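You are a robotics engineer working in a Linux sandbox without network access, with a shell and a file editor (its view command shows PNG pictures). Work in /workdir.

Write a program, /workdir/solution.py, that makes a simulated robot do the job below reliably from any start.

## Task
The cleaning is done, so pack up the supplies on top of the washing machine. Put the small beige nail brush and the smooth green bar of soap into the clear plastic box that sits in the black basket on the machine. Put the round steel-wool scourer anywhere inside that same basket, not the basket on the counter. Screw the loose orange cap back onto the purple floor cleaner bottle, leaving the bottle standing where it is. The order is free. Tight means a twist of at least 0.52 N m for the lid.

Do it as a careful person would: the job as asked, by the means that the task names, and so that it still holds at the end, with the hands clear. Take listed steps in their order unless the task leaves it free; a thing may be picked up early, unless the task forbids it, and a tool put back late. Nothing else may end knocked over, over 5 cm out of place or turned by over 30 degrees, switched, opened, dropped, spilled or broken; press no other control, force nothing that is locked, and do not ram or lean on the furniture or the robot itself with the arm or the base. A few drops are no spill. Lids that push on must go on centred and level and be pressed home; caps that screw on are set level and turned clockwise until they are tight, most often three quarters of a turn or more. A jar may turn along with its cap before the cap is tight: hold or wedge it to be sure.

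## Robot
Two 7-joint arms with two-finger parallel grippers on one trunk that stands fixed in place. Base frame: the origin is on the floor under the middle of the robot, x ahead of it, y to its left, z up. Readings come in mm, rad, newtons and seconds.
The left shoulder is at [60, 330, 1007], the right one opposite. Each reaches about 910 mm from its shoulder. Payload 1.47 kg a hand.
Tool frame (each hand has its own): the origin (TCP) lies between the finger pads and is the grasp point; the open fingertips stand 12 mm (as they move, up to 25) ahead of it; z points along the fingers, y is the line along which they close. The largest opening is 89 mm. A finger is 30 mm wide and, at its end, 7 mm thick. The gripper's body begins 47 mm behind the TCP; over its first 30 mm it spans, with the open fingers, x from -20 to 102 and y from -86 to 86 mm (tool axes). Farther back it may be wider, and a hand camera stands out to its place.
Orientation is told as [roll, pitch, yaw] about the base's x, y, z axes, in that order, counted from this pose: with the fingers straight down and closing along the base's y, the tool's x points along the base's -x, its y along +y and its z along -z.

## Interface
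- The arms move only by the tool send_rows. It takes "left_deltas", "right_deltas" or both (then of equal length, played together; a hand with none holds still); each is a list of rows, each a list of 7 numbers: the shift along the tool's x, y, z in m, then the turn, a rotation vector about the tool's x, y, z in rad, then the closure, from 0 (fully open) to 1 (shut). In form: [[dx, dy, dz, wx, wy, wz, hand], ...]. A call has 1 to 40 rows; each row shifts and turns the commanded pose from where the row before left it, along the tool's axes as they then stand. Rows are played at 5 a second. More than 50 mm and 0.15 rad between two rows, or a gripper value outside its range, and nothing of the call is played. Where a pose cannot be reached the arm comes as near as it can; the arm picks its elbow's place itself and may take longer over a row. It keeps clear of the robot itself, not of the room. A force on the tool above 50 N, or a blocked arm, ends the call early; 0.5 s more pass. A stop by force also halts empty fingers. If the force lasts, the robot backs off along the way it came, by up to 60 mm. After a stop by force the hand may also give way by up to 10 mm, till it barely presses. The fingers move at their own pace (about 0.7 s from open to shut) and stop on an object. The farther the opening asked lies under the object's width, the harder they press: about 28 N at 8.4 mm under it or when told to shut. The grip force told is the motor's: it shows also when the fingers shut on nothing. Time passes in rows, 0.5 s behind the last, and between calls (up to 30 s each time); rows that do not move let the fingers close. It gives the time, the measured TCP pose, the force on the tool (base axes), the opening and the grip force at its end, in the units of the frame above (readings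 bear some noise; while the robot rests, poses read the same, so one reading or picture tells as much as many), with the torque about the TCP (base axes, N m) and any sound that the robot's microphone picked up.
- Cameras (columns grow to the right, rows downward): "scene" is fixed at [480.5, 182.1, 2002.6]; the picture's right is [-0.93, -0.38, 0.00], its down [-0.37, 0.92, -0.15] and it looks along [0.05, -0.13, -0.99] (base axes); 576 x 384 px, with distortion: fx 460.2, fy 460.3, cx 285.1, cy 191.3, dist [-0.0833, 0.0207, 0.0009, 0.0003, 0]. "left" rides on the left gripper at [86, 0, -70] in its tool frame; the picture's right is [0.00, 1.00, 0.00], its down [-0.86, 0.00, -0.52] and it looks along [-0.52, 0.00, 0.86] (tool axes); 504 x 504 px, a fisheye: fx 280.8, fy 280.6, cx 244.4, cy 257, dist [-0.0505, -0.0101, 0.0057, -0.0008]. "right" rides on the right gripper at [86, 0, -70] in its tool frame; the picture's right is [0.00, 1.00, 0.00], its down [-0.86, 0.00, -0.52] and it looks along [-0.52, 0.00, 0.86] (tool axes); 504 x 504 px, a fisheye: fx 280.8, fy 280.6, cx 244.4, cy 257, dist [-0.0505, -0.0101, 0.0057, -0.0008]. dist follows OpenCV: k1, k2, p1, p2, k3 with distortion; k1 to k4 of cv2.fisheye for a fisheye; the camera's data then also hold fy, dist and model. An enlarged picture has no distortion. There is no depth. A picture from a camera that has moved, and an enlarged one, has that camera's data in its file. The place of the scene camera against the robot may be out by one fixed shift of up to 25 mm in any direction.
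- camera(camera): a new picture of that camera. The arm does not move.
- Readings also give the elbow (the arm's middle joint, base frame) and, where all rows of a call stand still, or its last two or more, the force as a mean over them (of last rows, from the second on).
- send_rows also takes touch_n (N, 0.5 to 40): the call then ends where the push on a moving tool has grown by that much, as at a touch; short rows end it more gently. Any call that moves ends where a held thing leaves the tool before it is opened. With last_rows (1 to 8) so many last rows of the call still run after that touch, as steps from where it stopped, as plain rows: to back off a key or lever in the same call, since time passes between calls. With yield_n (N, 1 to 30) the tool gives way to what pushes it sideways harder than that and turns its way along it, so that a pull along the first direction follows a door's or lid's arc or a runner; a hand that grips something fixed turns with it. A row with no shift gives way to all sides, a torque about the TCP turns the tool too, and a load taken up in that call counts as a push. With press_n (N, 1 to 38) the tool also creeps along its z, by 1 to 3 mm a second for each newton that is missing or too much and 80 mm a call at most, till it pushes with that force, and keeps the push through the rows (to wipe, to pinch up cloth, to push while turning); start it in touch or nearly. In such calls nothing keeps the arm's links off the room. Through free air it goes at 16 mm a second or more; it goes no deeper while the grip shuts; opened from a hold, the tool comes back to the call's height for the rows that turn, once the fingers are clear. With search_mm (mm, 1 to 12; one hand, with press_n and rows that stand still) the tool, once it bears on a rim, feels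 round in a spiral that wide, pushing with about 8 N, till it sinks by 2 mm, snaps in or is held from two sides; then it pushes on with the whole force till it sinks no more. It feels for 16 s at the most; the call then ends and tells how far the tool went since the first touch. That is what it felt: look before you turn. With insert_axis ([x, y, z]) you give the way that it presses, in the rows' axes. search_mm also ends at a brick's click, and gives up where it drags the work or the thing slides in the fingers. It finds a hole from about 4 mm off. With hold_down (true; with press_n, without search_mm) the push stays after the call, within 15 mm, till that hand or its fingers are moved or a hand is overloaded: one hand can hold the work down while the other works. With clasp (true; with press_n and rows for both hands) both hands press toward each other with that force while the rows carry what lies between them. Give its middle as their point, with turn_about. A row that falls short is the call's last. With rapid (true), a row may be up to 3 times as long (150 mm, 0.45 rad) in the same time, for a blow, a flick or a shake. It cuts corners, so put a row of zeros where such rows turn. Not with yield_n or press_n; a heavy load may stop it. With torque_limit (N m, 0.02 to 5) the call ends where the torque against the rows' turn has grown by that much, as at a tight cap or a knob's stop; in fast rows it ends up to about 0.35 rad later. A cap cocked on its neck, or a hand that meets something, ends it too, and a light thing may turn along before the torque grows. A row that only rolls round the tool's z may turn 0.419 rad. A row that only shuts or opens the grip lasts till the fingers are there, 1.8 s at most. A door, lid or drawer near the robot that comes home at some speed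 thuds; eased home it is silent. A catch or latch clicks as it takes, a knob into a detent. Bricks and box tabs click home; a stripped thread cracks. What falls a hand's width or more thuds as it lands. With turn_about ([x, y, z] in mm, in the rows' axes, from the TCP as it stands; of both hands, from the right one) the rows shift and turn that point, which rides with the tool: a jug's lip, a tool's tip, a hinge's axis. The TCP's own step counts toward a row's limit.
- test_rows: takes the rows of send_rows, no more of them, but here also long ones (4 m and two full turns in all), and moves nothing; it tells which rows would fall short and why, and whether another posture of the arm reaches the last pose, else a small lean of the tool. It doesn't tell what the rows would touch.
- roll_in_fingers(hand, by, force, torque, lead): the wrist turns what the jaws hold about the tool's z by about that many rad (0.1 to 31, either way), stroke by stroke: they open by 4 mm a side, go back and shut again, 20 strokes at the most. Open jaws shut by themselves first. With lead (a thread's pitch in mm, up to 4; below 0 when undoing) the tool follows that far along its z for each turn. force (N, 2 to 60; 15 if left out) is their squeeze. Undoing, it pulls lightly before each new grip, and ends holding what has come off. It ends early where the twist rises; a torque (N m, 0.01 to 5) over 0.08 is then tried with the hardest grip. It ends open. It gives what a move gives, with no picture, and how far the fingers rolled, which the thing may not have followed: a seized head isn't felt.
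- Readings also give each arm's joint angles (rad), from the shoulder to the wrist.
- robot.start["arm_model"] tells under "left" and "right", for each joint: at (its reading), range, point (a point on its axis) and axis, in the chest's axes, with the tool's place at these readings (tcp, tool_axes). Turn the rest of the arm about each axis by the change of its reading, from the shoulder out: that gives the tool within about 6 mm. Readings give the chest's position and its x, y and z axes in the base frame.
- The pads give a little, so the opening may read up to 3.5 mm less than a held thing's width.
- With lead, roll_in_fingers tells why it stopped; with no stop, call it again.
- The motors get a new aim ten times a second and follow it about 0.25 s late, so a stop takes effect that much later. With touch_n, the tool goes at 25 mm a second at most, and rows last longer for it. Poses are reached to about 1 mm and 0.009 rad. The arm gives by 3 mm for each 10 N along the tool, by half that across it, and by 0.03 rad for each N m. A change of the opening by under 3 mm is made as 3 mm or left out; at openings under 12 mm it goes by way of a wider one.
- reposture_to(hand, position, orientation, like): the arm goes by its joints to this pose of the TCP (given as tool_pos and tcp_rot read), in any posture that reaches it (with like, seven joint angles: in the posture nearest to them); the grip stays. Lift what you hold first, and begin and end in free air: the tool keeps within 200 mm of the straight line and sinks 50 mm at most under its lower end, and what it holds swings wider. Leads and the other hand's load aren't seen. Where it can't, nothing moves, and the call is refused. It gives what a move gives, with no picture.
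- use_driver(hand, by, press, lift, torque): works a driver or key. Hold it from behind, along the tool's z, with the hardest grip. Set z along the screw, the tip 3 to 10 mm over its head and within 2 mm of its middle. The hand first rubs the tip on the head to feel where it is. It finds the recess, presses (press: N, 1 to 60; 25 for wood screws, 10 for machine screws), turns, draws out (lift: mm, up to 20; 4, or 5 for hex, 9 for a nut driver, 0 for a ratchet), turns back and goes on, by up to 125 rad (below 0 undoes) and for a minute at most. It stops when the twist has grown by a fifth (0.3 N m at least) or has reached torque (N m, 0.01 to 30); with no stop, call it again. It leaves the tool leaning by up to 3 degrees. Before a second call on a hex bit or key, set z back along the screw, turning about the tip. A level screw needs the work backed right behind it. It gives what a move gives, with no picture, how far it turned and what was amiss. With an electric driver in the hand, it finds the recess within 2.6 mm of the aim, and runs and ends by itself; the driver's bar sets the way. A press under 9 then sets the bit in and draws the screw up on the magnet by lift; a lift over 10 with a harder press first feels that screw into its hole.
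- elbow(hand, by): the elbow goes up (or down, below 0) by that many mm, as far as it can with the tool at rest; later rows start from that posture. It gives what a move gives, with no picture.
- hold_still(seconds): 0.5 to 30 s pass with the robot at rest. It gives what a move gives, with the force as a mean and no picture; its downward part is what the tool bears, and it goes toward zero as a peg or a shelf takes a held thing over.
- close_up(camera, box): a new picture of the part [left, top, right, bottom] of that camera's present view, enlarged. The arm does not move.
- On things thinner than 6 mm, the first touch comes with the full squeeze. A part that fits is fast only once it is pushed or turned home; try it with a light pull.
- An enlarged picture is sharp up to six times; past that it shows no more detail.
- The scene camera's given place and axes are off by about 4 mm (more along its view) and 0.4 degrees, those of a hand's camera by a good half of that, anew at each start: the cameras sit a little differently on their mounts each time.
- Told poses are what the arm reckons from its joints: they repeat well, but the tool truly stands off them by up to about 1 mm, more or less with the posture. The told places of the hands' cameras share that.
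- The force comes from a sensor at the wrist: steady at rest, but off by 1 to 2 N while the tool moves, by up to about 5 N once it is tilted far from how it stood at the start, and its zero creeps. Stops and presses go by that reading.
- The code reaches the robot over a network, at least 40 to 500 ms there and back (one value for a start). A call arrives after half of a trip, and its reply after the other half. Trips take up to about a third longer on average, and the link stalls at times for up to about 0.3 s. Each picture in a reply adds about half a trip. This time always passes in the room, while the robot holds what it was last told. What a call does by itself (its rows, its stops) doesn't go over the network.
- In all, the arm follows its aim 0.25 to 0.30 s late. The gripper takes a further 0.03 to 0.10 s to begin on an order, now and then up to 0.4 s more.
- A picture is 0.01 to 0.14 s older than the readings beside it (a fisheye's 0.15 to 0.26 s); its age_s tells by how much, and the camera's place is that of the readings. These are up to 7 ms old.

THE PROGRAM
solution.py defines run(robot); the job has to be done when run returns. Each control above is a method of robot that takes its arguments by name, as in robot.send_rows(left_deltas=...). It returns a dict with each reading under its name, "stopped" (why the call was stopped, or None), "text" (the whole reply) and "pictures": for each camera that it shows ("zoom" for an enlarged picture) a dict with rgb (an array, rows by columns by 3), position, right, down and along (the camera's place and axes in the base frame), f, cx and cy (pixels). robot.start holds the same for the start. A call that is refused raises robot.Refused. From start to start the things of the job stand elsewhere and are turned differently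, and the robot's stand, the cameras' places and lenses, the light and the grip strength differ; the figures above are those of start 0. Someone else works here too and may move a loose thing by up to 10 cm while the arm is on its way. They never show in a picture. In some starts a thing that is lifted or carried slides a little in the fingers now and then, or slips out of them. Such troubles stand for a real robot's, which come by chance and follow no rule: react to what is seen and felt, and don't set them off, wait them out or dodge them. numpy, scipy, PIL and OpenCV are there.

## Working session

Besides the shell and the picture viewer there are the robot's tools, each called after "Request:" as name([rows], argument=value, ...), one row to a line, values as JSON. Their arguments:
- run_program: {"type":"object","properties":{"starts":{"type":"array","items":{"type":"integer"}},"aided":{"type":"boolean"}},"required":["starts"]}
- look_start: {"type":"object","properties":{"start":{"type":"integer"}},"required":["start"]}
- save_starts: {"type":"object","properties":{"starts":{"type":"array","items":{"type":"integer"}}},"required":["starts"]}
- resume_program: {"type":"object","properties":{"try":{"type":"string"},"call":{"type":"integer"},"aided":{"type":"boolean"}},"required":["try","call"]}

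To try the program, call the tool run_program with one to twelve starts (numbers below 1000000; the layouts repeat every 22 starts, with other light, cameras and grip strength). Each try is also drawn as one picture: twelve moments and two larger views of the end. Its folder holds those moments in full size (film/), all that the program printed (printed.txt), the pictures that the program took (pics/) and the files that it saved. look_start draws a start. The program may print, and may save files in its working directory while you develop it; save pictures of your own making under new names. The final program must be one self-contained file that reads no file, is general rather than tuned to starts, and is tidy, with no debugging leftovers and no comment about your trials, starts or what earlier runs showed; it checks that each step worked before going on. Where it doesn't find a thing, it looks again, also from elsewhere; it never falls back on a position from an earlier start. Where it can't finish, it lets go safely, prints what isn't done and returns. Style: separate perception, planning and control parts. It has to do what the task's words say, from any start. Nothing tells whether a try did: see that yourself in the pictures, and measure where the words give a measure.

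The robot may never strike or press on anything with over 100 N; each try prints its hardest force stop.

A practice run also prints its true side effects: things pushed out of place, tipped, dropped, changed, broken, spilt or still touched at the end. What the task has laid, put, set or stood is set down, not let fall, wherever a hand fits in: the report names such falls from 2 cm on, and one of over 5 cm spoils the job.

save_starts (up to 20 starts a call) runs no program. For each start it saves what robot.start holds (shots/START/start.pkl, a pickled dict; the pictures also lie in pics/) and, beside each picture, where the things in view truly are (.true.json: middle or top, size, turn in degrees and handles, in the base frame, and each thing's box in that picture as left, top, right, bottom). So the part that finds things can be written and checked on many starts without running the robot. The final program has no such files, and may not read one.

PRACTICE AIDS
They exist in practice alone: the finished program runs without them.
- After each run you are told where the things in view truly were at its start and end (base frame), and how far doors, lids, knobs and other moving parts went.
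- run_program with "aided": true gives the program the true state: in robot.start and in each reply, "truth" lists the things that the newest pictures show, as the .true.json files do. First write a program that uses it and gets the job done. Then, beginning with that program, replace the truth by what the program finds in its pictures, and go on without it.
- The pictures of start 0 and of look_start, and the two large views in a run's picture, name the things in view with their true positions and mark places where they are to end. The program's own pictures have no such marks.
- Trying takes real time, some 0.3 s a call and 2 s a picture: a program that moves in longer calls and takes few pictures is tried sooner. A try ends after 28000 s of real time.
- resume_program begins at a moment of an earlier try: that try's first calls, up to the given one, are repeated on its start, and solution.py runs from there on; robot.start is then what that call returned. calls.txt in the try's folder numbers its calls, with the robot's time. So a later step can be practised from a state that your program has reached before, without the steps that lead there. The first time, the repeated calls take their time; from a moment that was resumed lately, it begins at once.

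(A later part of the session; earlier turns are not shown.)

```bash
cd /workdir; cat src/a_head.py src/b_things.py src/f1_control.py src/f2_skills.py
```

```text
"""Pack up the cleaning supplies on the washing machine and cap the floor cleaner.

Parts: what is known of the things, geometry, perception, planning, control, and the job itself.
Lengths are in mm, angles in rad, forces in N, and everything is in the robot's base frame.
"""
import itertools
from contextlib import suppress
from dataclasses import dataclass, field, replace

import cv2
import numpy as np
from scipy import ndimage
from scipy.spatial.transform import Rotation

HANDS = ("left", "right")
OTHER = {"left": "right", "right": "left"}
CAMERAS = ("scene", *HANDS)


class Trouble(Exception):
    """A step did not go as planned."""


class Refusal(Trouble):
    """The robot would not make a move."""


class NoWay(Trouble):
    """No free way was found for a move."""


class Awkward(Trouble):
    """A thing cannot be taken as it lies."""


# ======================================================================================
# What the things are like
# ======================================================================================

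TOP_Z = 850.0                          # height of the machine's top
MACHINE_HALF = (280.0, 297.0)          # half its depth (front to back) and half its width
BACK_GAP, SIDE_GAP = 45.0, 170.0       # room between it and the walls behind it and to its left
COUNTER_GAP, COUNTER_Z = 90.0, 1130.0  # room to its right, and the height of the clutter there
BAR_START, BAR_END, BAR_HALF_LENGTH, BAR_Z = -179.0, -96.0, 215.0, 856.0     # the raised bar along the front of the lid

BOX_FLOOR_Z, BOX_RIM_Z = 858.0, 920.0
BOX_FLOOR_HALF, BOX_RIM_HALF, BOX_CORNER = (84.5, 49.5), (94.5, 59.5), 20.0
BASKET_FLOOR_Z, BASKET_RIM_Z = 855.0, 996.0
BASKET_FLOOR_HALF, BASKET_RIM_HALF, BASKET_CORNER = (138.0, 102.0), (156.0, 120.0), 58.0
BASKET_HANDLE_REACH = 191.0
BOX_OFFSET = 24.0                      # the cloth leaves the box this far off the basket's middle
CLOTH_HALF_LENGTH, CLOTH_BULGE = 120.0, 8.0

NECK_Z = 1098.0
MOUTH_HEIGHT, MOUTH_RADIUS = 234.5, 16.5
# height above the machine, half-width and half-thickness of the bottle
BOTTLE_PROFILE = np.array([(0, 46.2, 27.7), (8, 47.7, 28), (80, 50, 29), (120, 50.6, 29.7), (145, 50, 30.5), (165, 47, 29.2),
                           (185, 38.8, 26), (205, 27.5, 21.3), (222, 16.5, 16.5), (MOUTH_HEIGHT, 16, 16)])


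@dataclass(frozen=True)
class Shape:
    """A small thing as it lies: a slab with rounded corners."""
    length: float
    width: float
    height: float
    corner: float
    tip_height: float      # how far over its underside the fingertips stay
    profile: tuple = ()    # heights on its coloured part, each with how far the side is set in there

    @property
    def round(self):
        return self.length == self.width

    def sag(self, pitch):
        """How much lower it reaches when it is pitched about its middle."""
        return (self.height * (abs(np.cos(pitch)) - 1) + self.length * abs(np.sin(pitch))) / 2


SHAPES = {"soap": Shape(87, 56.6, 30, 22.5, 6, ((0, 10), (2, 5), (7, 1.5), (15, 0), (23, 1.5), (28, 5), (30, 10))),
          "brush": Shape(95, 36, 34, 12, 11, ((15, 2.5), (17.5, 0), (31, 0), (34, 3))),
          "cap": Shape(38.8, 38.8, 24, 19.4, 6, ((0, 0), (22, 0), (23.4, 0.6), (24, 2))),
          "scourer": Shape(74, 74, 35, 37, 7)}


# ======================================================================================
# Control: the robot's calls
# ======================================================================================

class Body:
    """The robot's controls, with its latest readings. A call that is stopped when no stop was looked for is a trouble."""

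    def __init__(self, robot):
        self.robot = robot
        self.readings = dict(robot.start)
        self.arms = {hand: Arm(robot.start, hand) for hand in HANDS}
        self.closure = dict.fromkeys(HANDS, 0.0)

    def call(self, control, may_stop=False, **arguments):
        try:
            reply = getattr(self.robot, control)(**arguments)
        except self.robot.Refused as refusal:
            raise Refusal(f"{control} was refused: {refusal}") from None
        self.readings.update(reply)
        if reply["stopped"] and not may_stop:
            raise Trouble(reply["stopped"])
        return reply

    def pose(self, hand):
        axes = Rotation.from_euler("xyz", self.readings[f"{hand}_tcp_rot"]).as_matrix() @ FINGERS_DOWN
        return np.array(self.readings[f"{hand}_tool_pos"], float), axes

    def joints(self, hand):
        return np.array(self.readings[f"{hand}_joint angles"], float)

    def width(self, hand):
        return float(self.readings[f"{hand}_gripper_width"])

    def squeezes(self, hand):
        return self.readings[f"{hand}_finger_force"] > 3

    def torque(self, hand):
        """The twist in N m with which something holds back a clockwise turn of the tool, seen from above."""
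        return float(self.readings[f"{hand}_ft_torque"][2])

    def balls(self, hand):
        """Balls (centre, radius) that cover one arm and its gripper as they stand."""
        return self.arms[hand].cover(self.joints(hand), hand_balls(self.width(hand)))

    def send(self, hand, rows, **options):
        """Play rows; tells whether they were cut short."""
        for first in range(0, len(rows), 40):
            batch = [[float(value) for value in row] for row in rows[first:first + 40]]
            if self.call("send_rows", **{f"{hand}_deltas": batch}, **options)["stopped"]:
                return True
        return False

    def glide(self, hand, stops, step=12.0, turn_step=0.08, **options):
        """Move the tool in straight lines through the given poses."""
        position, axes = self.pose(hand)
        rows = []
        for end, end_axes in stops:
            spin = axes.T @ rotation_between(axes, end_axes)
            count = int(np.ceil(max(np.linalg.norm(end - position) / step, np.linalg.norm(spin) / turn_step, 1)))
            for _ in range(count):
                rows.append([*(axes.T @ (end - position) / count / 1000), *(spin / count), self.closure[hand]])
                axes = axes @ Rotation.from_rotvec(spin / count).as_matrix()
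            position = end
        return self.send(hand, rows, **options)

    def feel(self, hand, position, axes, step=3.0):
        """Move gently toward a pose till the tool touches something; gives how far short of the pose it is then."""
        touched = self.glide(hand, [(position, axes)], step, may_stop=True, touch_n=3)
        return float(np.linalg.norm(self.pose(hand)[0] - position)) if touched else 0.0

    def press_down(self, hand, **options):
        down = self.pose(hand)[1].T @ -Z
        self.send(hand, [[0, 0, 0, 0, 0, 0, self.closure[hand]]] * 5, may_stop=True, press_n=8, insert_axis=down.tolist(), **options)

    def set_opening(self, hand, *widths, rise=0.0):
        """Go through the given openings, rising by so much on the way."""
        step = self.pose(hand)[1].T @ Z * rise / len(widths) / 1000
        closures = np.clip(1 - np.array(widths) / OPEN_WIDTH, 0, 1)
        self.closure[hand] = closures[-1]
        self.send(hand, [[*step, 0, 0, 0, closure] for closure in closures] + [[0, 0, 0, 0, 0, 0, closures[-1]]])

    def repose(self, hand, q, in_halves=True):
        """Go to a posture by the joints, if need be in two halves; tells whether the robot would."""
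        position, axes = self.arms[hand].tool(q)
        try:
            self.call("reposture_to", hand=hand, position=position.tolist(), orientation=roll_pitch_yaw(axes), like=q.tolist())
        except Refusal:
            return in_halves and all(self.repose(hand, goal, False) for goal in ((self.joints(hand) + q) / 2, q))
        return True

    def roll(self, hand, angle, step, lead=0.0):
        """Roll the downward tool clockwise in steps, sinking by lead for each turn."""
        count = max(int(np.ceil(abs(angle) / step)), 1)
        share = angle / count
        self.send(hand, [[0, 0, lead * share / (2000 * np.pi), 0, 0, share, self.closure[hand]]] * count)


# ======================================================================================
# Control: the hands' skills
# ======================================================================================

LOOKS = 4               # how often a way in is planned anew because a look shows a change
SQUEEZE = 12.0          # how far under a thing's width the opening is asked
BOTTLE_THICKNESS = 60.0
THREAD_PITCH, MOST_STROKES = 3.0, 8
# Twists in N m: over the first the cap binds, the second is aimed at, and the third will do where the fingers slip.
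BINDING_TWIST, FULL_TWIST, LEAST_TWIST = 0.25, 0.75, 0.58
GRIP_STIFFNESS = 2.4    # N m for each rad by which the twist grows once the cap binds
MOST_WINDING = 0.8      # how far one grip turns on a cap that binds
LEAST_RUN = 1.5         # a cap that binds sooner than this sits cocked


class Hands:
    """What the arms can do. It knows what each hand holds, and the way out for a hand that has gone in among the things."""

    def __init__(self, body, eyes):
        self.body, self.eyes, self.world = body, eyes, eyes.world
        self.grips, self.exits = {}, {}
        self.resting = set()
        self.laid = set()       # the things that lie where a hand has set them down
        self.cap_run = None     # how far the cap has been turned on the neck; None while it is not there

    def space(self, hand):
        return Space(self.world, self.body.arms[hand], self.body.balls(OTHER[hand]))

    def travel(self, hand, reaches):
        """Go through free air to the entry of the first reach that there is a way to, and give that reach."""
        body, grip, space = self.body, self.grips.get(hand), self.space(hand)
        if reaches and not grip and reaches[0].opening < body.width(hand) - 3:
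            body.set_opening(hand, reaches[0].opening)
        balls = grip.balls() if grip else hand_balls(body.width(hand))
        entries = np.reshape([reach.entry for reach in reaches], (-1, 7))
        free = np.flatnonzero((space.arm_gap(entries, balls) > -4) & (space.hand_gap(*space.arm.tool(entries), balls) > 3)) if reaches else []
        for reach in (reaches[k] for k in (*free[:4], *free[4::len(free) // 8 + 1])):
            route = Router(space, body.joints(hand), reach.entry, balls, loaded=bool(grip)).route()
            if route:
                self.resting.discard(hand)
                if all(body.repose(hand, q) for q in route):
                    return reach
        raise NoWay(f"the {hand} arm finds no way")

    def rest(self, hand):
        if hand not in self.resting:
            self.travel(hand, plan_rests(self.space(hand)))
            self.resting.add(hand)

    def enter(self, hand, reach, aim, ignore):
        """Follow a reach up to its last leg; before each leg aim() looks and corrects its stops. Gives the last stop, or None."""
        entry = self.body.pose(hand)
        self.exits[hand] = (reach.opening, [entry])
        for leg in range(len(reach.stops)):
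            stops = aim()
            balls = self.grips[hand].balls(RELEASE_PLAY) if hand in self.grips else hand_balls(reach.opening)
            if not can_follow(self.space(hand), reach, self.body.joints(hand), stops, balls, ignore):
                self.withdraw(hand)
                return None
            if hand not in self.grips and abs(self.body.width(hand) - reach.opening) > 3:
                self.body.set_opening(hand, reach.opening)
            self.exits[hand] = (reach.opening, stops[-2::-1] + [entry])
            self.body.glide(hand, stops[:-1])
        return stops[-1]

    def withdraw(self, hand):
        """Come out the way the hand went in; a hand that is not to carry anything lets go first."""
        if hand in self.exits:
            opening, way = self.exits[hand]
            if hand not in self.grips:
                self.body.set_opening(hand, *np.linspace(self.body.width(hand), opening, 4)[1:])
            height = self.body.pose(hand)[0][2]
            self.body.glide(hand, [stop for stop in way[:-1] if stop[0][2] > height] + way[-1:])
            del self.exits[hand]

    def recover(self):
        """After a trouble: note what has been lost, and get the hands out from among the things, the last one in first."""
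        self.body.call("hold_still", may_stop=True, seconds=1.0)
        self.grips = {hand: grip for hand, grip in self.grips.items() if self.body.squeezes(hand)}
        for hand in list(self.exits)[::-1]:
            self.withdraw(hand)

    def require_load(self, hand):
        if not self.body.squeezes(hand):
            raise Trouble(f"the {self.grips[hand].name} has slipped out of the fingers")

    def inspect(self, hand, name, reaches):
        """Take a close look at a thing from several sides, and at the things next to it, which it may have pushed."""
        camera, place, views = self.eyes.cameras[hand], self.world.things[name], []
        for stop in self.travel(hand, reaches).stops:
            self.body.glide(hand, [stop], step=20.0)
            camera.look()
            views.append(camera.close_up(place.point(0, 0, place.z + 15), SHAPES[name].length / 2 + 45))
        self.eyes.note_lie(name, views)
        for other in self.eyes.missing([other for other in self.world.neighbours(name) if other not in self.laid]):
            del self.world.things[other]

    def pick(self, hand, grip):
        name, body, world = grip.name, self.body, self.world

        def aim():
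            if name in self.eyes.missing([name] + ["bottle"] * (apart(planned, world.bottle) < 250), [hand]):
                del world.things[name]
                raise Trouble(f"the {name} is no longer there")
            return [moved_with(stop, planned, world.things[name]) for stop in reach.stops]

        tried = []
        for _ in range(LOOKS):
            planned = world.things[name]
            reach = self.travel(hand, untried_first(plan_picks(self.space(hand), grip, body.joints(hand)), tried[1:]))
            if goal := self.enter(hand, reach, aim, [name, *world.things_under(planned.z)]):
                break
            tried.append(reach)
        else:
            raise NoWay(f"there is no room to take the {name}")
        short = body.feel(hand, *goal, step=5.0)
        if short > 6:
            raise Awkward(f"the fingers met something on their way down to the {name}")
        if short:
            body.glide(hand, [(goal[0] + (short + 2) * Z, goal[1])])
        width = SHAPES[name].width
        if name == "scourer":
            # it bulges in the grip: rising meanwhile keeps it from pressing on a button beneath
            body.set_opening(hand, width + 2)
            body.set_opening(hand, 68, 60, 52, 44, rise=6.0)
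        else:
            body.set_opening(hand, width - SQUEEZE)
        if not body.squeezes(hand) or name != "scourer" and abs(body.width(hand) - width) > (6 if planned.upright else 11):
            raise Awkward(f"the fingers did not get hold of the {name}")
        self.grips[hand] = grip.closed_on(world.things.pop(name), goal[1])
        self.laid.discard(name)
        self.withdraw(hand)
        self.require_load(hand)

    def push(self, hand, name, reaches):
        """Push a thing along with the side of the fingers, as far as it goes easily."""
        body, (above, start, end) = self.body, self.travel(hand, reaches).stops
        self.exits[hand] = (PUSHING_OPENING, [above, body.pose(hand)])
        del self.world.things[name]
        body.glide(hand, [above])
        if body.feel(hand, *start, step=5.0) < 6:
            body.glide(hand, [end], 5.0, may_stop=True, touch_n=6)
        self.withdraw(hand)

    def place(self, hand, find_spots):
        """Set the held thing down on one of the spots that find_spots(world, name) gives."""
        name, body, world, camera = self.grips[hand].name, self.body, self.world, self.eyes.cameras[hand]

        def aim():
            self.require_load(hand)
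            camera.look()
            self.grips[hand] = self.eyes.check_grip(hand, self.grips[hand])
            if world.in_basket(spots[0, :2]) and not self.eyes.find(camera, "box") and body.pose(hand)[0][2] > BASKET_RIM_Z:
                raise Trouble("the box is no longer there")
            return [self.grips[hand].tool_poses(*moved_with(grip.thing_pose(*stop), box, world.box)) for stop in reach.stops]

        tried = []
        for _ in range(LOOKS):
            grip, box, spots = self.grips[hand], world.box, find_spots(world, name)
            task = self.space(hand), grip, spots, body.joints(hand)
            reach = self.travel(hand, untried_first(plan_placings(*task) or plan_placings(*task, TILTS), tried[1:]))
            if goal := self.enter(hand, reach, aim, world.things_under(spots[0, 2])):
                break
            tried.append(reach)
        else:
            raise NoWay(f"there is no room to set the {name} down")
        short = body.feel(hand, goal[0] + 36 * unit(goal[0] - body.pose(hand)[0]), goal[1]) - 36
        self.require_load(hand)
        if short > (14 if world.in_basket(spots[0, :2]) else 24):
            raise Trouble(f"the {name} met something on its way down")
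        world.things[name] = replace(self.grips.pop(hand).released(*body.pose(hand)), z=spots[0, 2])
        self.laid.add(name)
        self.withdraw(hand)

    def let_go(self, hand):
        """Where there is no way to a free spot: lower the held thing till it touches, and leave it there."""
        position, axes = self.body.pose(hand)
        self.exits[hand] = (SHAPES[self.grips[hand].name].width + RELEASE_PLAY, [(position, axes)])
        if not self.body.feel(hand, np.r_[position[:2], TOP_Z], axes):
            raise Trouble("there is nothing here to set a thing down on")
        del self.grips[hand]
        self.withdraw(hand)

    def hold_bottle(self, hand):
        """Bring a hand over the bottle's neck, and let the other one take hold of the bottle."""
        holder, body, world = OTHER[hand], self.body, self.world

        def aim():
            self.eyes.check_bottle()
            return [moved_with(stop, planned, world.bottle) for stop in hold.stops]

        tried = []
        for _ in range(LOOKS + 1):
            self.rest(holder)
            planned = world.bottle
            pairs = plan_capping(world, self.grips.get(hand, Grip.planned("cap", 0.0)), body.arms[hand], body.arms[holder])
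            hover = self.travel(hand, untried_first(dict.fromkeys(screwing for _, screwing, _ in pairs), tried))
            if self.eyes.missing(["bottle"], [hand, "scene", holder]):
                raise Trouble("the bottle is no longer there")
            if apart(planned, world.bottle) > 10 or abs(twist(planned, world.bottle)) > 0.2:
                continue
            try:
                hold = self.travel(holder, [hold for _, screwing, hold in pairs if screwing is hover])
            except NoWay:
                tried.append(hover)
                continue
            if goal := self.enter(holder, hold, aim, []):
                break
        else:
            raise NoWay("there is no room to hold the bottle")
        if body.feel(holder, *goal, step=5.0) > 15:
            raise Trouble("the fingers met something on their way to the bottle")
        body.set_opening(holder, BOTTLE_THICKNESS + 8)
        body.set_opening(holder, 0.0)
        if not body.squeezes(holder) or abs(body.width(holder) - BOTTLE_THICKNESS) > 8:
            raise Trouble("the fingers did not get hold of the bottle")
        self.exits[hand] = (hover.opening, [body.pose(hand)])

    def seat_cap(self, hand):
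        """Set the held cap level on the neck, let it go there, and bring the fingers upright round it."""
        body, grip, (opening, (hover,)) = self.body, self.grips[hand], self.exits[hand]
        yaw = place_of(*grip.thing_pose(*hover), NECK_Z).yaw

        def seated():
            self.require_load(hand)
            return grip.thing_pose(*body.pose(hand))[0][2] < NECK_Z - CAP_SINK + 5

        for _ in range(2):
            self.require_load(hand)
            position, axes = grip.tool_poses(np.r_[self.eyes.aim_cap(hand, grip), NECK_Z + 8], turn(Z, yaw))
            body.glide(hand, [(position + 20 * Z, axes), (position, axes)])
            self.exits[hand] = (opening, [(position + 20 * Z, axes), hover])
            self.cap_run = 0.0
            body.feel(hand, position - (CAP_SINK + 16) * Z, axes)
            for search in ({}, {"search_mm": 5}):
                if not seated():
                    body.press_down(hand, **search)
            if seated():
                break
            body.glide(hand, self.exits[hand][1])
        else:
            raise Trouble("the cap does not go onto the neck")
        x, y, _ = self.grips.pop(hand).thing_pose(*body.pose(hand))[0]
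        body.set_opening(hand, opening)
        body.glide(hand, [(np.array([x, y, SCREWING_Z]), tool_axes(yaw))], step=4.0)

    def surround_cap(self, hand):
        """Bring the open fingers down round a cap that already sits on the neck."""
        body, cap = self.body, self.eyes.cap_on_neck(hand)
        if cap is None:
            self.cap_run = None
            raise Trouble("the cap is no longer on the bottle")
        axes = body.pose(hand)[1]
        body.set_opening(hand, SCREWING_OPENING)
        body.glide(hand, [(cap.point(0, 0, SCREWING_Z + 40), axes)])
        if body.feel(hand, cap.point(0, 0, SCREWING_Z), axes) > 3:
            raise Trouble("the fingers met something on their way round the cap")

    def wind(self, hand, aim):
        """Grip the cap and turn it for one stroke, in steps that cannot overshoot the twist aimed at; gives the angle and the twist."""
        body, turned, bound, twist, stiffness = self.body, 0.0, 0.0, 0.0, GRIP_STIFFNESS
        idle, bottle_width = body.torque(hand), body.width(OTHER[hand])
        body.set_opening(hand, 0.0)
        if abs(body.width(hand) - SHAPES["cap"].width) > 3.5:
            if body.squeezes(hand):
                self.grips[hand] = Grip.planned("cap", 0.0)
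            raise Trouble("the cap does not sit level on the neck")
        while twist < aim and turned < STROKE - 0.02 and bound < MOST_WINDING:
            angle = min((FULL_TWIST + 0.1 - max(twist, 0.0)) / stiffness, 0.12 + 2 * turned, STROKE - turned)
            body.roll(hand, angle, 0.08, THREAD_PITCH * (twist < BINDING_TWIST))
            before, twist = twist, body.torque(hand) - idle
            stiffness = max(stiffness, (twist - before) / angle)
            turned += angle
            bound += angle * (twist > BINDING_TWIST)
            self.cap_run += angle
            if body.width(OTHER[hand]) > max(bottle_width, BOTTLE_THICKNESS) + 2.5:
                raise Trouble("the bottle turns in the fingers that hold it")
        return turned, twist

    def tighten_cap(self, hand):
        """Turn the cap, grip after grip, till it is tight, and give the twist; one that sits cocked is taken off again."""
        body, (position, axes), near_misses = self.body, self.body.pose(hand), 0
        self.exits[hand] = (SCREWING_OPENING, [(position + (CAP_HOVER + CAP_SINK) * Z, axes)])
        body.roll(hand, -STROKE / 2, 0.14)
        for _ in range(MOST_STROKES):
            turned, twist = self.wind(hand, FULL_TWIST if self.cap_run > LEAST_RUN else 1.5 * BINDING_TWIST)
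            if twist > 1.5 * BINDING_TWIST and self.cap_run <= LEAST_RUN:
                body.roll(hand, -turned, 0.08, THREAD_PITCH)
                self.grips[hand] = Grip.planned("cap", 0.0)
                raise Trouble("the cap sits cocked on the neck")
            body.set_opening(hand, SCREWING_OPENING)
            near_misses += twist > LEAST_TWIST
            if twist >= FULL_TWIST or near_misses > 1:
                body.roll(hand, STROKE / 2 - turned, 0.14)
                return twist
            body.roll(hand, -turned, 0.14)
        raise Trouble("the cap does not get tight")
```

```bash
cd /workdir; cat src/z_run.py
```

```text
# ======================================================================================
# The job
# ======================================================================================

GOALS = {"cap": "the cap is not screwed tight on the bottle", "soap": "the soap is not in the box",
         "brush": "the nail brush is not in the box", "scourer": "the scourer is not in the basket"}
# Each step has a second turn. The scourer waits till the soap and the brush have had theirs, as it covers them.
TURNS = ("cap", "soap", "brush", "soap", "brush", "scourer", "cap", "scourer")
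ATTEMPTS, TIPPINGS = 6, 5
FAULTS = (Trouble, ArithmeticError, LookupError, ValueError, cv2.error)     # the others may come of a picture that makes no sense
LOOKOUTS = ((-150, -150), (-150, 150), (100, -150), (100, 150))    # on the machine's top


class Job:
    """The steps of the job, each of them checked and, where it went wrong, tried again."""

    def __init__(self, robot):
        self.body = Body(robot)
        self.eyes = Eyes(self.body)
        self.hands, self.world = Hands(self.body, self.eyes), self.eyes.world
        self.troubled = False
        self.awkward = dict.fromkeys(SHAPES, 0)     # how often in a row a thing could not be taken as it lies

    def nearest_hands(self, place):
        return sorted(HANDS, key=lambda hand: np.linalg.norm(self.body.arms[hand].shoulder[:2] - place.xy))

    def seek(self, names, cameras=None):
        """Look from where the cameras are, then with the arms out of the way, then from over each part of the machine."""
        names = self.eyes.missing(names, cameras)
        free = [hand for hand in HANDS if hand not in self.hands.grips]
        if names:
            for hand in free:
                self.hands.rest(hand)
            names = self.eyes.missing(names)
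        for place in (self.world.machine.shifted(*lookout) for lookout in LOOKOUTS):
            for hand in [hand for hand in self.nearest_hands(place) if hand in free][:1] if names else []:
                lookouts = plan_lookouts(self.hands.space(hand), place.point(0, 0, TOP_Z), self.body.joints(hand))
                if lookouts:
                    self.hands.travel(hand, lookouts)
                    names = self.eyes.missing(names, [hand])
                    self.hands.rest(hand)
        if names:
            raise Trouble(f"the {' and the '.join(names)} cannot be found")

    def inspect(self, name):
        """Tell which way up a thing lies, with the nearest hand that has room for a close look."""
        place, hands = self.world.things[name], self.hands
        for hand in self.nearest_hands(place):
            hands.rest(OTHER[hand])
            if reaches := plan_inspections(hands.space(hand), place.point(0, 0, place.z + 15), self.body.joints(hand)):
                hands.inspect(hand, name, reaches)
                return

    def locate(self, name):
        """Know where a thing lies and, if that is in doubt, which way up."""
        if name in self.eyes.doubted or name not in self.world.things:
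            self.world.things.pop(name, None)
            self.seek([name])
        if name in self.eyes.doubted:
            self.inspect(name)
            self.eyes.doubted.remove(name)

    def free_spots(self, world, name):
        return free_spots(world, name, [arm.shoulder for arm in self.body.arms.values()])

    def take(self, name, hands, choose):
        """Pick a thing up with the first of the hands that gets to it with the grip choose(hand); gives that hand, or None."""
        for hand in hands:
            if grip := choose(hand):
                self.hands.rest(OTHER[hand])
                with suppress(NoWay):
                    self.hands.pick(hand, grip)
                    return hand
        return None

    def grip_for(self, name, find_spots, pitches=PITCHES):
        return lambda hand: plan_grip(Space(self.world, self.body.arms[hand]), name, find_spots(self.world, name), pitches)

    def set_aside(self, name, pitch=0.0):
        """Bring a thing to a free spot on the machine and set it down there at this pitch; tells whether a hand could."""
        place = self.world.things[name]

        def spots(world, name):
            """A cap on its side is best taken up again with its top toward the machine's front."""
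            return tipped(self.free_spots(world, name), name, pitch, world.machine.yaw + np.pi + place.roll)

        pitches = TIPPING_PITCHES if name == "cap" and not place.upright else PITCHES
        hand = self.take(name, self.nearest_hands(place), self.grip_for(name, spots, pitches))
        if hand:
            self.hands.place(hand, spots)
            if place.upright:
                self.seek([name], [hand, "scene"])
            else:
                self.inspect(name)
        return bool(hand)

    def set_right(self, name):
        """Set a thing that has tumbled down anew till it lies well. A cap that is upside down goes by way of its side."""
        for _ in range(TIPPINGS):
            place = self.world.things[name]
            if not lies_badly(name, place):
                return
            pitches = [0.0] if name != "cap" else [np.pi / 2, 0.0] if place.roll else [0.0, np.pi / 2]
            if not any(self.set_aside(name, pitch) for pitch in pitches):
                break
        raise Awkward(f"the {name} cannot be set the right way up")

    def nudge(self, name):
        """Push a thing toward the open part of the machine's lid, with the nearest hand that can."""
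        self.locate(name)
        place, hands = self.world.things[name], self.hands
        for hand in [] if self.world.in_basket(place.xy) else self.nearest_hands(place):
            hands.rest(OTHER[hand])
            if reaches := plan_pushes(hands.space(hand), name, self.free_spots(self.world, name), self.body.joints(hand)):
                self.eyes.doubted |= {name} - {"scourer"}
                hands.push(hand, name, reaches)
                return

    def fetch(self, name, goal, choose):
        """Get a thing into a hand that can bring it to its goal. If need be it is first set aside, or else what is in the way."""
        hand = self.take(name, self.nearest_hands(goal), choose)
        if not hand and any(map(self.set_aside, [name, *self.world.neighbours(name)])):
            hand = self.take(name, self.nearest_hands(goal), choose)
        if not hand:
            del self.world.things[name]
            raise Awkward(f"neither hand can take the {name}")
        return hand

    def empty_hands(self):
        for hand in list(self.hands.grips):
            self.hands.rest(OTHER[hand])
            try:
                self.hands.place(hand, self.free_spots)
            except NoWay:
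                self.hands.let_go(hand)

    def packed(self, name):
        place = self.world.things.get(name)
        return place is not None and (self.world.in_basket if name == "scourer" else self.world.in_box)(place.xy)

    def pack(self, name):
        """Bring a thing to its place. One that has fallen in there may lie anyhow, and is set down anew."""
        if name in self.hands.laid and self.packed(name):
            return
        self.locate(name)
        choose = self.grip_for(name, packing_spots)
        if self.packed(name) and not any(map(choose, HANDS)):
            print(f"The {name} fell into its place, and neither hand can take it there to set it down.")
            return
        self.set_right(name)
        hand = self.fetch(name, self.world.box, choose)
        self.hands.place(hand, packing_spots)
        self.eyes.missing([name], [hand, "scene"])
        if not self.packed(name):
            raise Trouble(GOALS[name])

    def screw_cap_on(self):
        arms, hands, world = self.body.arms, self.hands, self.world
        if "cap" in world.things or hands.cap_run is None:
            self.locate("cap")
            self.set_right("cap")
            hand = self.fetch("cap", world.bottle, lambda hand: plan_cap_grip(world, arms[hand], arms[OTHER[hand]]))
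            hands.hold_bottle(hand)
            hands.seat_cap(hand)
        else:
            hand = max(self.nearest_hands(world.bottle),
                       key=lambda hand: bool(plan_capping(world, Grip.planned("cap", 0.0), arms[hand], arms[OTHER[hand]])))
            hands.hold_bottle(hand)
            hands.surround_cap(hand)
        print(f"The cap is screwed on with {hands.tighten_cap(hand):.2f} N m.")
        hands.withdraw(hand)
        hands.withdraw(OTHER[hand])

    def attempt(self, step, *arguments):
        """Try a step till it works, from a safe state each time; tells whether it did."""
        for _ in range(ATTEMPTS):
            try:
                if self.troubled:
                    self.hands.recover()
                step(*arguments)
                self.troubled = False
                return True
            except FAULTS as trouble:
                print(f"Trouble: {trouble}")
                self.troubled = True
        return False

    def do(self, name):
        self.eyes.missing(["box", "bottle"], ["scene"])
        self.empty_hands()
        try:
            if self.awkward[name] > 1:
                self.nudge(name)
            if name == "cap":
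                self.screw_cap_on()
            else:
                self.pack(name)
        except FAULTS as trouble:
            self.awkward[name] = self.awkward[name] + 1 if isinstance(trouble, Awkward) else 0
            self.eyes.doubted |= {name, *(SHAPES.keys() - self.world.things.keys())} - {"scourer"}
            raise

    def finish(self):
        for hand in HANDS:
            if hand in self.hands.grips:
                self.hands.let_go(hand)
            self.hands.rest(hand)

    def survey(self):
        """Take a first look at everything; what seems to be packed already is looked for again when its turn comes."""
        self.eyes.missing(["box"], ["scene"])
        self.eyes.missing(["bottle", *SHAPES])
        self.seek([name for name in ("box", "bottle") if getattr(self.world, name) is None])
        self.world.things = {name: place for name, place in self.world.things.items() if not self.world.in_basket(place.xy)}

    def work(self):
        """Do all that can be done; gives the names of what is left."""
        left = list(GOALS)
        if self.attempt(self.survey):
            for name in TURNS:
                if name in left and self.attempt(self.do, name):
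                    left.remove(name)
        self.attempt(self.empty_hands)
        self.attempt(self.finish)
        return left


def run(robot):
    try:
        left = Job(robot).work()
    except FAULTS as trouble:
        print(f"Trouble: {trouble}")
        left = list(GOALS)
    print("Not done: " + "; ".join(GOALS[name] for name in left) if left else "All is packed, and the cap is tight.")
```

```bash
cd /workdir; sed -n 160,167p src/d1_view.py; echo ...; sed -n 78,86p src/d2_find.py; echo ...; sed -n 130,136p src/d2_find.py; echo ...; sed -n 198,208p src/d2_find.py; echo ...; sed -n 268,278p src/d2_find.py; echo ...; sed -n 199,214p src/e2_world.py; echo ...; sed -n 142,146p src/e3_carry.py; echo ...; sed -n 172,212p src/e3_carry.py; echo ...; sed -n 238,256p src/e3_carry.py; echo ...; sed -n 328,344p src/e3_carry.py; grep -n "self.take(\|footprint_gaps(\|\.ways(" src/*.py dev/*.py
```

```text
        motion, offset, clarity, pixel = map(np.concatenate, zip(*marks))
        tolerance, change = 0.35 * reach + 0.5 * pixel, np.zeros(len(values))
        for looseness in (3, 2, 1.5, 1, 1):
            support = clarity / (1 + ((offset - motion @ change) / (looseness * tolerance)) ** 2) ** 2
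            weighted = motion.T * support / (1 + pixel ** 2) / 4
            change = np.linalg.solve(weighted @ motion + np.diag(spread ** -2.0), weighted @ offset + (guess - values) / spread ** 2)
        values += change
    return values, float(support.mean())
...
    direction /= total + 0.03 ** 2
    u, v = grid(38, top.cell)
    angle, ring = np.arctan2(v, u), band(np.hypot(u, v), 12, 33)
    sectors = []
    for middle in np.arange(6) * np.pi / 3:
        weights = ring * (np.abs(wrap(angle - middle)) < np.pi / 6) * 6
        sectors.append(-top.match(direction.real, weights * np.cos(2 * angle)) - top.match(direction.imag, weights * np.sin(2 * angle)))
    score = np.sort(sectors, 0)[:4].mean(0) * ramp(top.match(tangle, ring), 0.5, 0.8) * (np.hypot(top.u, top.v) < reach)
    return (top.peaks(score, 0.0, reach) or [(0.0, guess)])[0]
...


def fit_solid(sights, model, guess, spread, reaches=(14, 7, 3)):
    """Fit a thing's pose to (view, image) pairs, then to the sharpest edges: (share of its outline that the images bear out, values)."""
    values, share = fit_contour(sights, model, guess, spread, reaches)
    return share, fit_contour([(view, view.colour) for view, _ in sights], model, values, spread, (2, 1.3))[0]

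...
        return replace(grip, foot=turn(Y, p[3]) @ grip.foot + p[:3], axes=turn(Y, p[3]) @ grip.axes)

    def model(p):
        return position + (slid(p).foot + points @ slid(p).axes.T) @ axes.T

    starts = [(0, 0, 0, 0), (0, 0, 0, 0.2), (0, 0, 0, -0.2), (0, 0, 0, 0.4), (0, 0, 0, -0.4), (14, 0, 0, 0), (-14, 0, 0, 0), (0, 0, 12, 0)]
    fits = [fit_solid([(view, image)], model, start, (8, 3, 5, 0.06)) for start in starts]
    share, values = max(fits, key=lambda fit: fit[0] - 0.25 * abs(fit[1][3]) - 0.003 * np.linalg.norm(fit[1][:3]))
    return share, slid(values)


...
    sights = [(view, likeness(view, "bottle")) for view in views]

    def model(p):
        points = bottle_skin(Place(*p[:3]))
        return points + np.outer(points[:, 2] - TOP_Z - 130, (p[3], p[4], 0))

    fits = [fit_contour(sights, model, (guess.x, guess.y, guess.yaw + yaw, 0, 0), (25, 25, 0.6, 0.015, 0.015), reaches) for yaw in yaws]
    values, share = max(fits, key=lambda fit: fit[1])
    return share, Place(*values[:3])


...
        return joint_distance(way[:-1], way[1:]).sum() + self.loaded * heights.max() / 100

    def ways(self, attempts=300):
        """Grow a tree of free moves from each end, and yield a way whenever the trees meet."""
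        start, goal = self.ends
        random = np.random.default_rng(0)
        trees = [[[start]], [[goal]]]       # each node is the way to it from its tree's root
        for attempt in range(attempts):
            tree, other = trees[attempt % 2], trees[1 - attempt % 2]
            target = start + random.uniform(-0.1, 1.1, 7) * (goal - start) + random.normal(size=7) * (0.3, 0.3, 0.2, 0.4, 0.3, 0.3, 0.4)
            target = np.clip(target, *self.space.arm.limits.T)
            way = min(tree, key=lambda way: joint_distance(way[-1], target))
            q = self.line(way[-1], target)[:50]
            steps = np.argmin(np.r_[self.clear(q), False]) * 3 // 4
            if steps >= 2:
                way = way + [q[steps]]
...

def poses_over(grip, spots, tilts=(0.0,)):
    """Tool poses and their costs with the gripped thing on the spots (x, y, z, yaw, cost, pitch): either way round, and rolled a little."""
    shape, turns = SHAPES[grip.name], np.array(list(itertools.product((0, np.pi), ROLLS[:1] if grip.topples else ROLLS, tilts)))
    (flip, roll, tilt), spots = np.tile(turns, (len(spots), 1)).T, np.repeat(spots, len(turns), 0)
...
def plan_placings(space, grip, spots, now=None, tilts=(0.0,)):
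    """Ways to set the held thing down on one of the spots, best first."""
    if not len(spots):
        return []
    reaches = reaches_from_above(space, *poses_over(grip, spots, tilts), grip.balls(RELEASE_PLAY), space.world.in_basket(spots[0, :2]),
                                 -1.0, [grip.name, *space.world.things_under(spots[0, 2])], now, grip.topples)
    return [replace(reach, opening=SHAPES[grip.name].width + RELEASE_PLAY) for reach in reaches]


def can_follow(space, reach, now, stops, balls, ignore):
    """Whether corrected stops are near enough to those of a reach, and the arm gets through them freely from where it is."""
    (planned, planned_axes), (position, axes) = reach.stops[-1], stops[-1]
    if np.linalg.norm(position - planned) > 20 or np.linalg.norm(rotation_between(planned_axes, axes)) > 0.25:
        return False
    (path,), (good,) = space.arm.trace(now[None], stops)
    return good and space.hand_gap(*space.arm.tool(path), balls, ("top", *ignore)).min() > -2 and space.arm_gap(path, balls).min() > -6


def untried_first(reaches, tried):
    """The reaches in their order, but with those last that start much like one that has been tried."""
    return sorted(reaches, key=lambda reach: any(joint_distance(reach.entry, other.entry) < 0.3 for other in tried))


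def plan_grip(space, name, spots, pitches=PITCHES):
    """The grip with which one arm best takes a thing and sets it down on one of the spots, or None."""
    options = []
    for pitch in pitches:
        grip = Grip.planned(name, pitch, space.world.things[name].upright)
        picks = plan_picks(space, grip)
        placings = picks and plan_placings(space, grip, spots)
        if placings:
            options.append((picks[0].cost + placings[0].cost + 0.6 * abs(pitch), grip))
    return min(options, key=lambda option: option[0])[1] if options else None


def footprint_gaps(world, name, spots, ignore=()):
    """Clearance of a thing, were it lying on each of the spots."""
    load = Grip(name, np.zeros(3), np.eye(3)).load()
    return (world.gap(carried(load, spots[:, :3], turn(Z, spots[:, 3])), ("top", name, *ignore)) - load[:, 3]).min(-1)


...


def packing_spots(world, name):
    """Where a thing is to go. The room beside the box is too narrow for the scourer, so it is laid on what the box holds."""
    packed = [other for other in ("soap", "brush") if other != name and other in world.things and world.in_box(world.things[other].xy)]
    if name != "scourer" or not packed:
        return box_spots(world, name, name != "scourer" and not packed)
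    spots, *_ = spot_grid(world.box, np.arange(-30, 31, 5), (0,), np.radians(np.arange(0, 180, 15)), BOX_FLOOR_Z + 32)
    spots[:, 4] = 0.03 * np.abs(np.linalg.norm(spots[:, :2] - world.things[packed[0]].xy, axis=1) - 15)
    return spots


def free_spots(world, name, shoulders):
    """Free spots on the flat part of the machine's lid, those that are nearest to both shoulders first."""
    spots, u, _, yaw = spot_grid(world.machine, np.arange(-70, 120, 22), np.arange(-190, 200, 25), np.radians(np.arange(0, 180, 30)), TOP_Z)
    spots[:, 4] = np.max([np.linalg.norm(spots[:, :2] - shoulder[:2], axis=1) for shoulder in shoulders], 0) / 120
    gap = footprint_gaps(world, name, spots)
    gap[(u - half_extent(name, yaw) < BAR_END + 3) | world.in_basket(spots[:, :2])] = -np.inf
    return best_spots(spots, gap / 12, 2.5, 60)
...


def plan_inspections(space, point, now):
    """Ways to look down at a point from three sides, best first. The hand keeps its axes, so that its camera's errors stay the same."""
    height, yaw = np.array(list(itertools.product((260, 340, 420), np.arange(12) * np.pi / 6))).T
    axes, balls = tool_axes(yaw, 0.35), hand_balls(OPEN_WIDTH)
    eyes = np.array([point + np.outer(height, Z) + turn(Z, yaw) @ side for side in ((0, -85, 0), (110, 0, 0), (0, 85, 0))])
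    hidden = (space.world.gap(np.linspace(point, eyes, 16)[3:], ["top"]).min(0) < 15).sum(0)
    positions = eyes - axes @ CAMERA_IN_TOOL
    index, q = space.arm.postures(positions[0], axes)
    if not len(q):
        return []
    path, good = space.arm.trace(q, [(position[index], axes[index]) for position in positions[1:]], step=40.0)
    good &= (space.hand_gap(*space.arm.tool(path), balls).min(1) > HAND_MARGIN) & (space.arm_gap(path, balls).min(1) > 0)
    cost = 2 * hidden[index] + height[index] / 100 + 0.5 * joint_distance(now, q) + np.abs(q[:, 2])
    reaches = [Reach(q[k], [(position[index[k]], axes[index[k]]) for position in positions], path[k, -1], cost[k]) for k in np.flatnonzero(good)]
    return sorted(reaches, key=lambda reach: reach.cost)
src/e2_world.py:194:        ways = [self.shortened(way) for way in itertools.islice(self.ways(), 12)]
src/e3_carry.py:207:def footprint_gaps(world, name, spots, ignore=()):
src/e3_carry.py:233:    gap = footprint_gaps(world, name, spots)
src/e3_carry.py:254:    gap = footprint_gaps(world, name, spots)
src/e3_carry.py:276:    gaps = footprint_gaps(world, name, np.insert(points.reshape(-1, 3), 3, place.yaw, axis=1)).reshape(len(ways), -1)
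src/z_run.py:90:        hand = self.take(name, self.nearest_hands(place), self.grip_for(name, spots, pitches))
src/z_run.py:123:        hand = self.take(name, self.nearest_hands(goal), choose)
src/z_run.py:125:            hand = self.take(name, self.nearest_hands(goal), choose)
dev/d42.py:15:        if not W.in_basket(p.xy) and footprint_gaps(W,n,np.array([[p.x,p.y,p.z,p.yaw]]))[0]>0: break
dev/d42.py:24:    res.append(i); print(lay,n,'at',np.round(W.machine.local(p0.xy)),'x %.0f'%p0.x,'gap %.0f'%footprint_gaps(W,n,np.array([[p0.x,p0.y,p0.z,p0.yaw]]))[0],'->',np.round(W.machine.local(p.xy)),i,'%.0fs'%(time.time()-t),flush=True)
```

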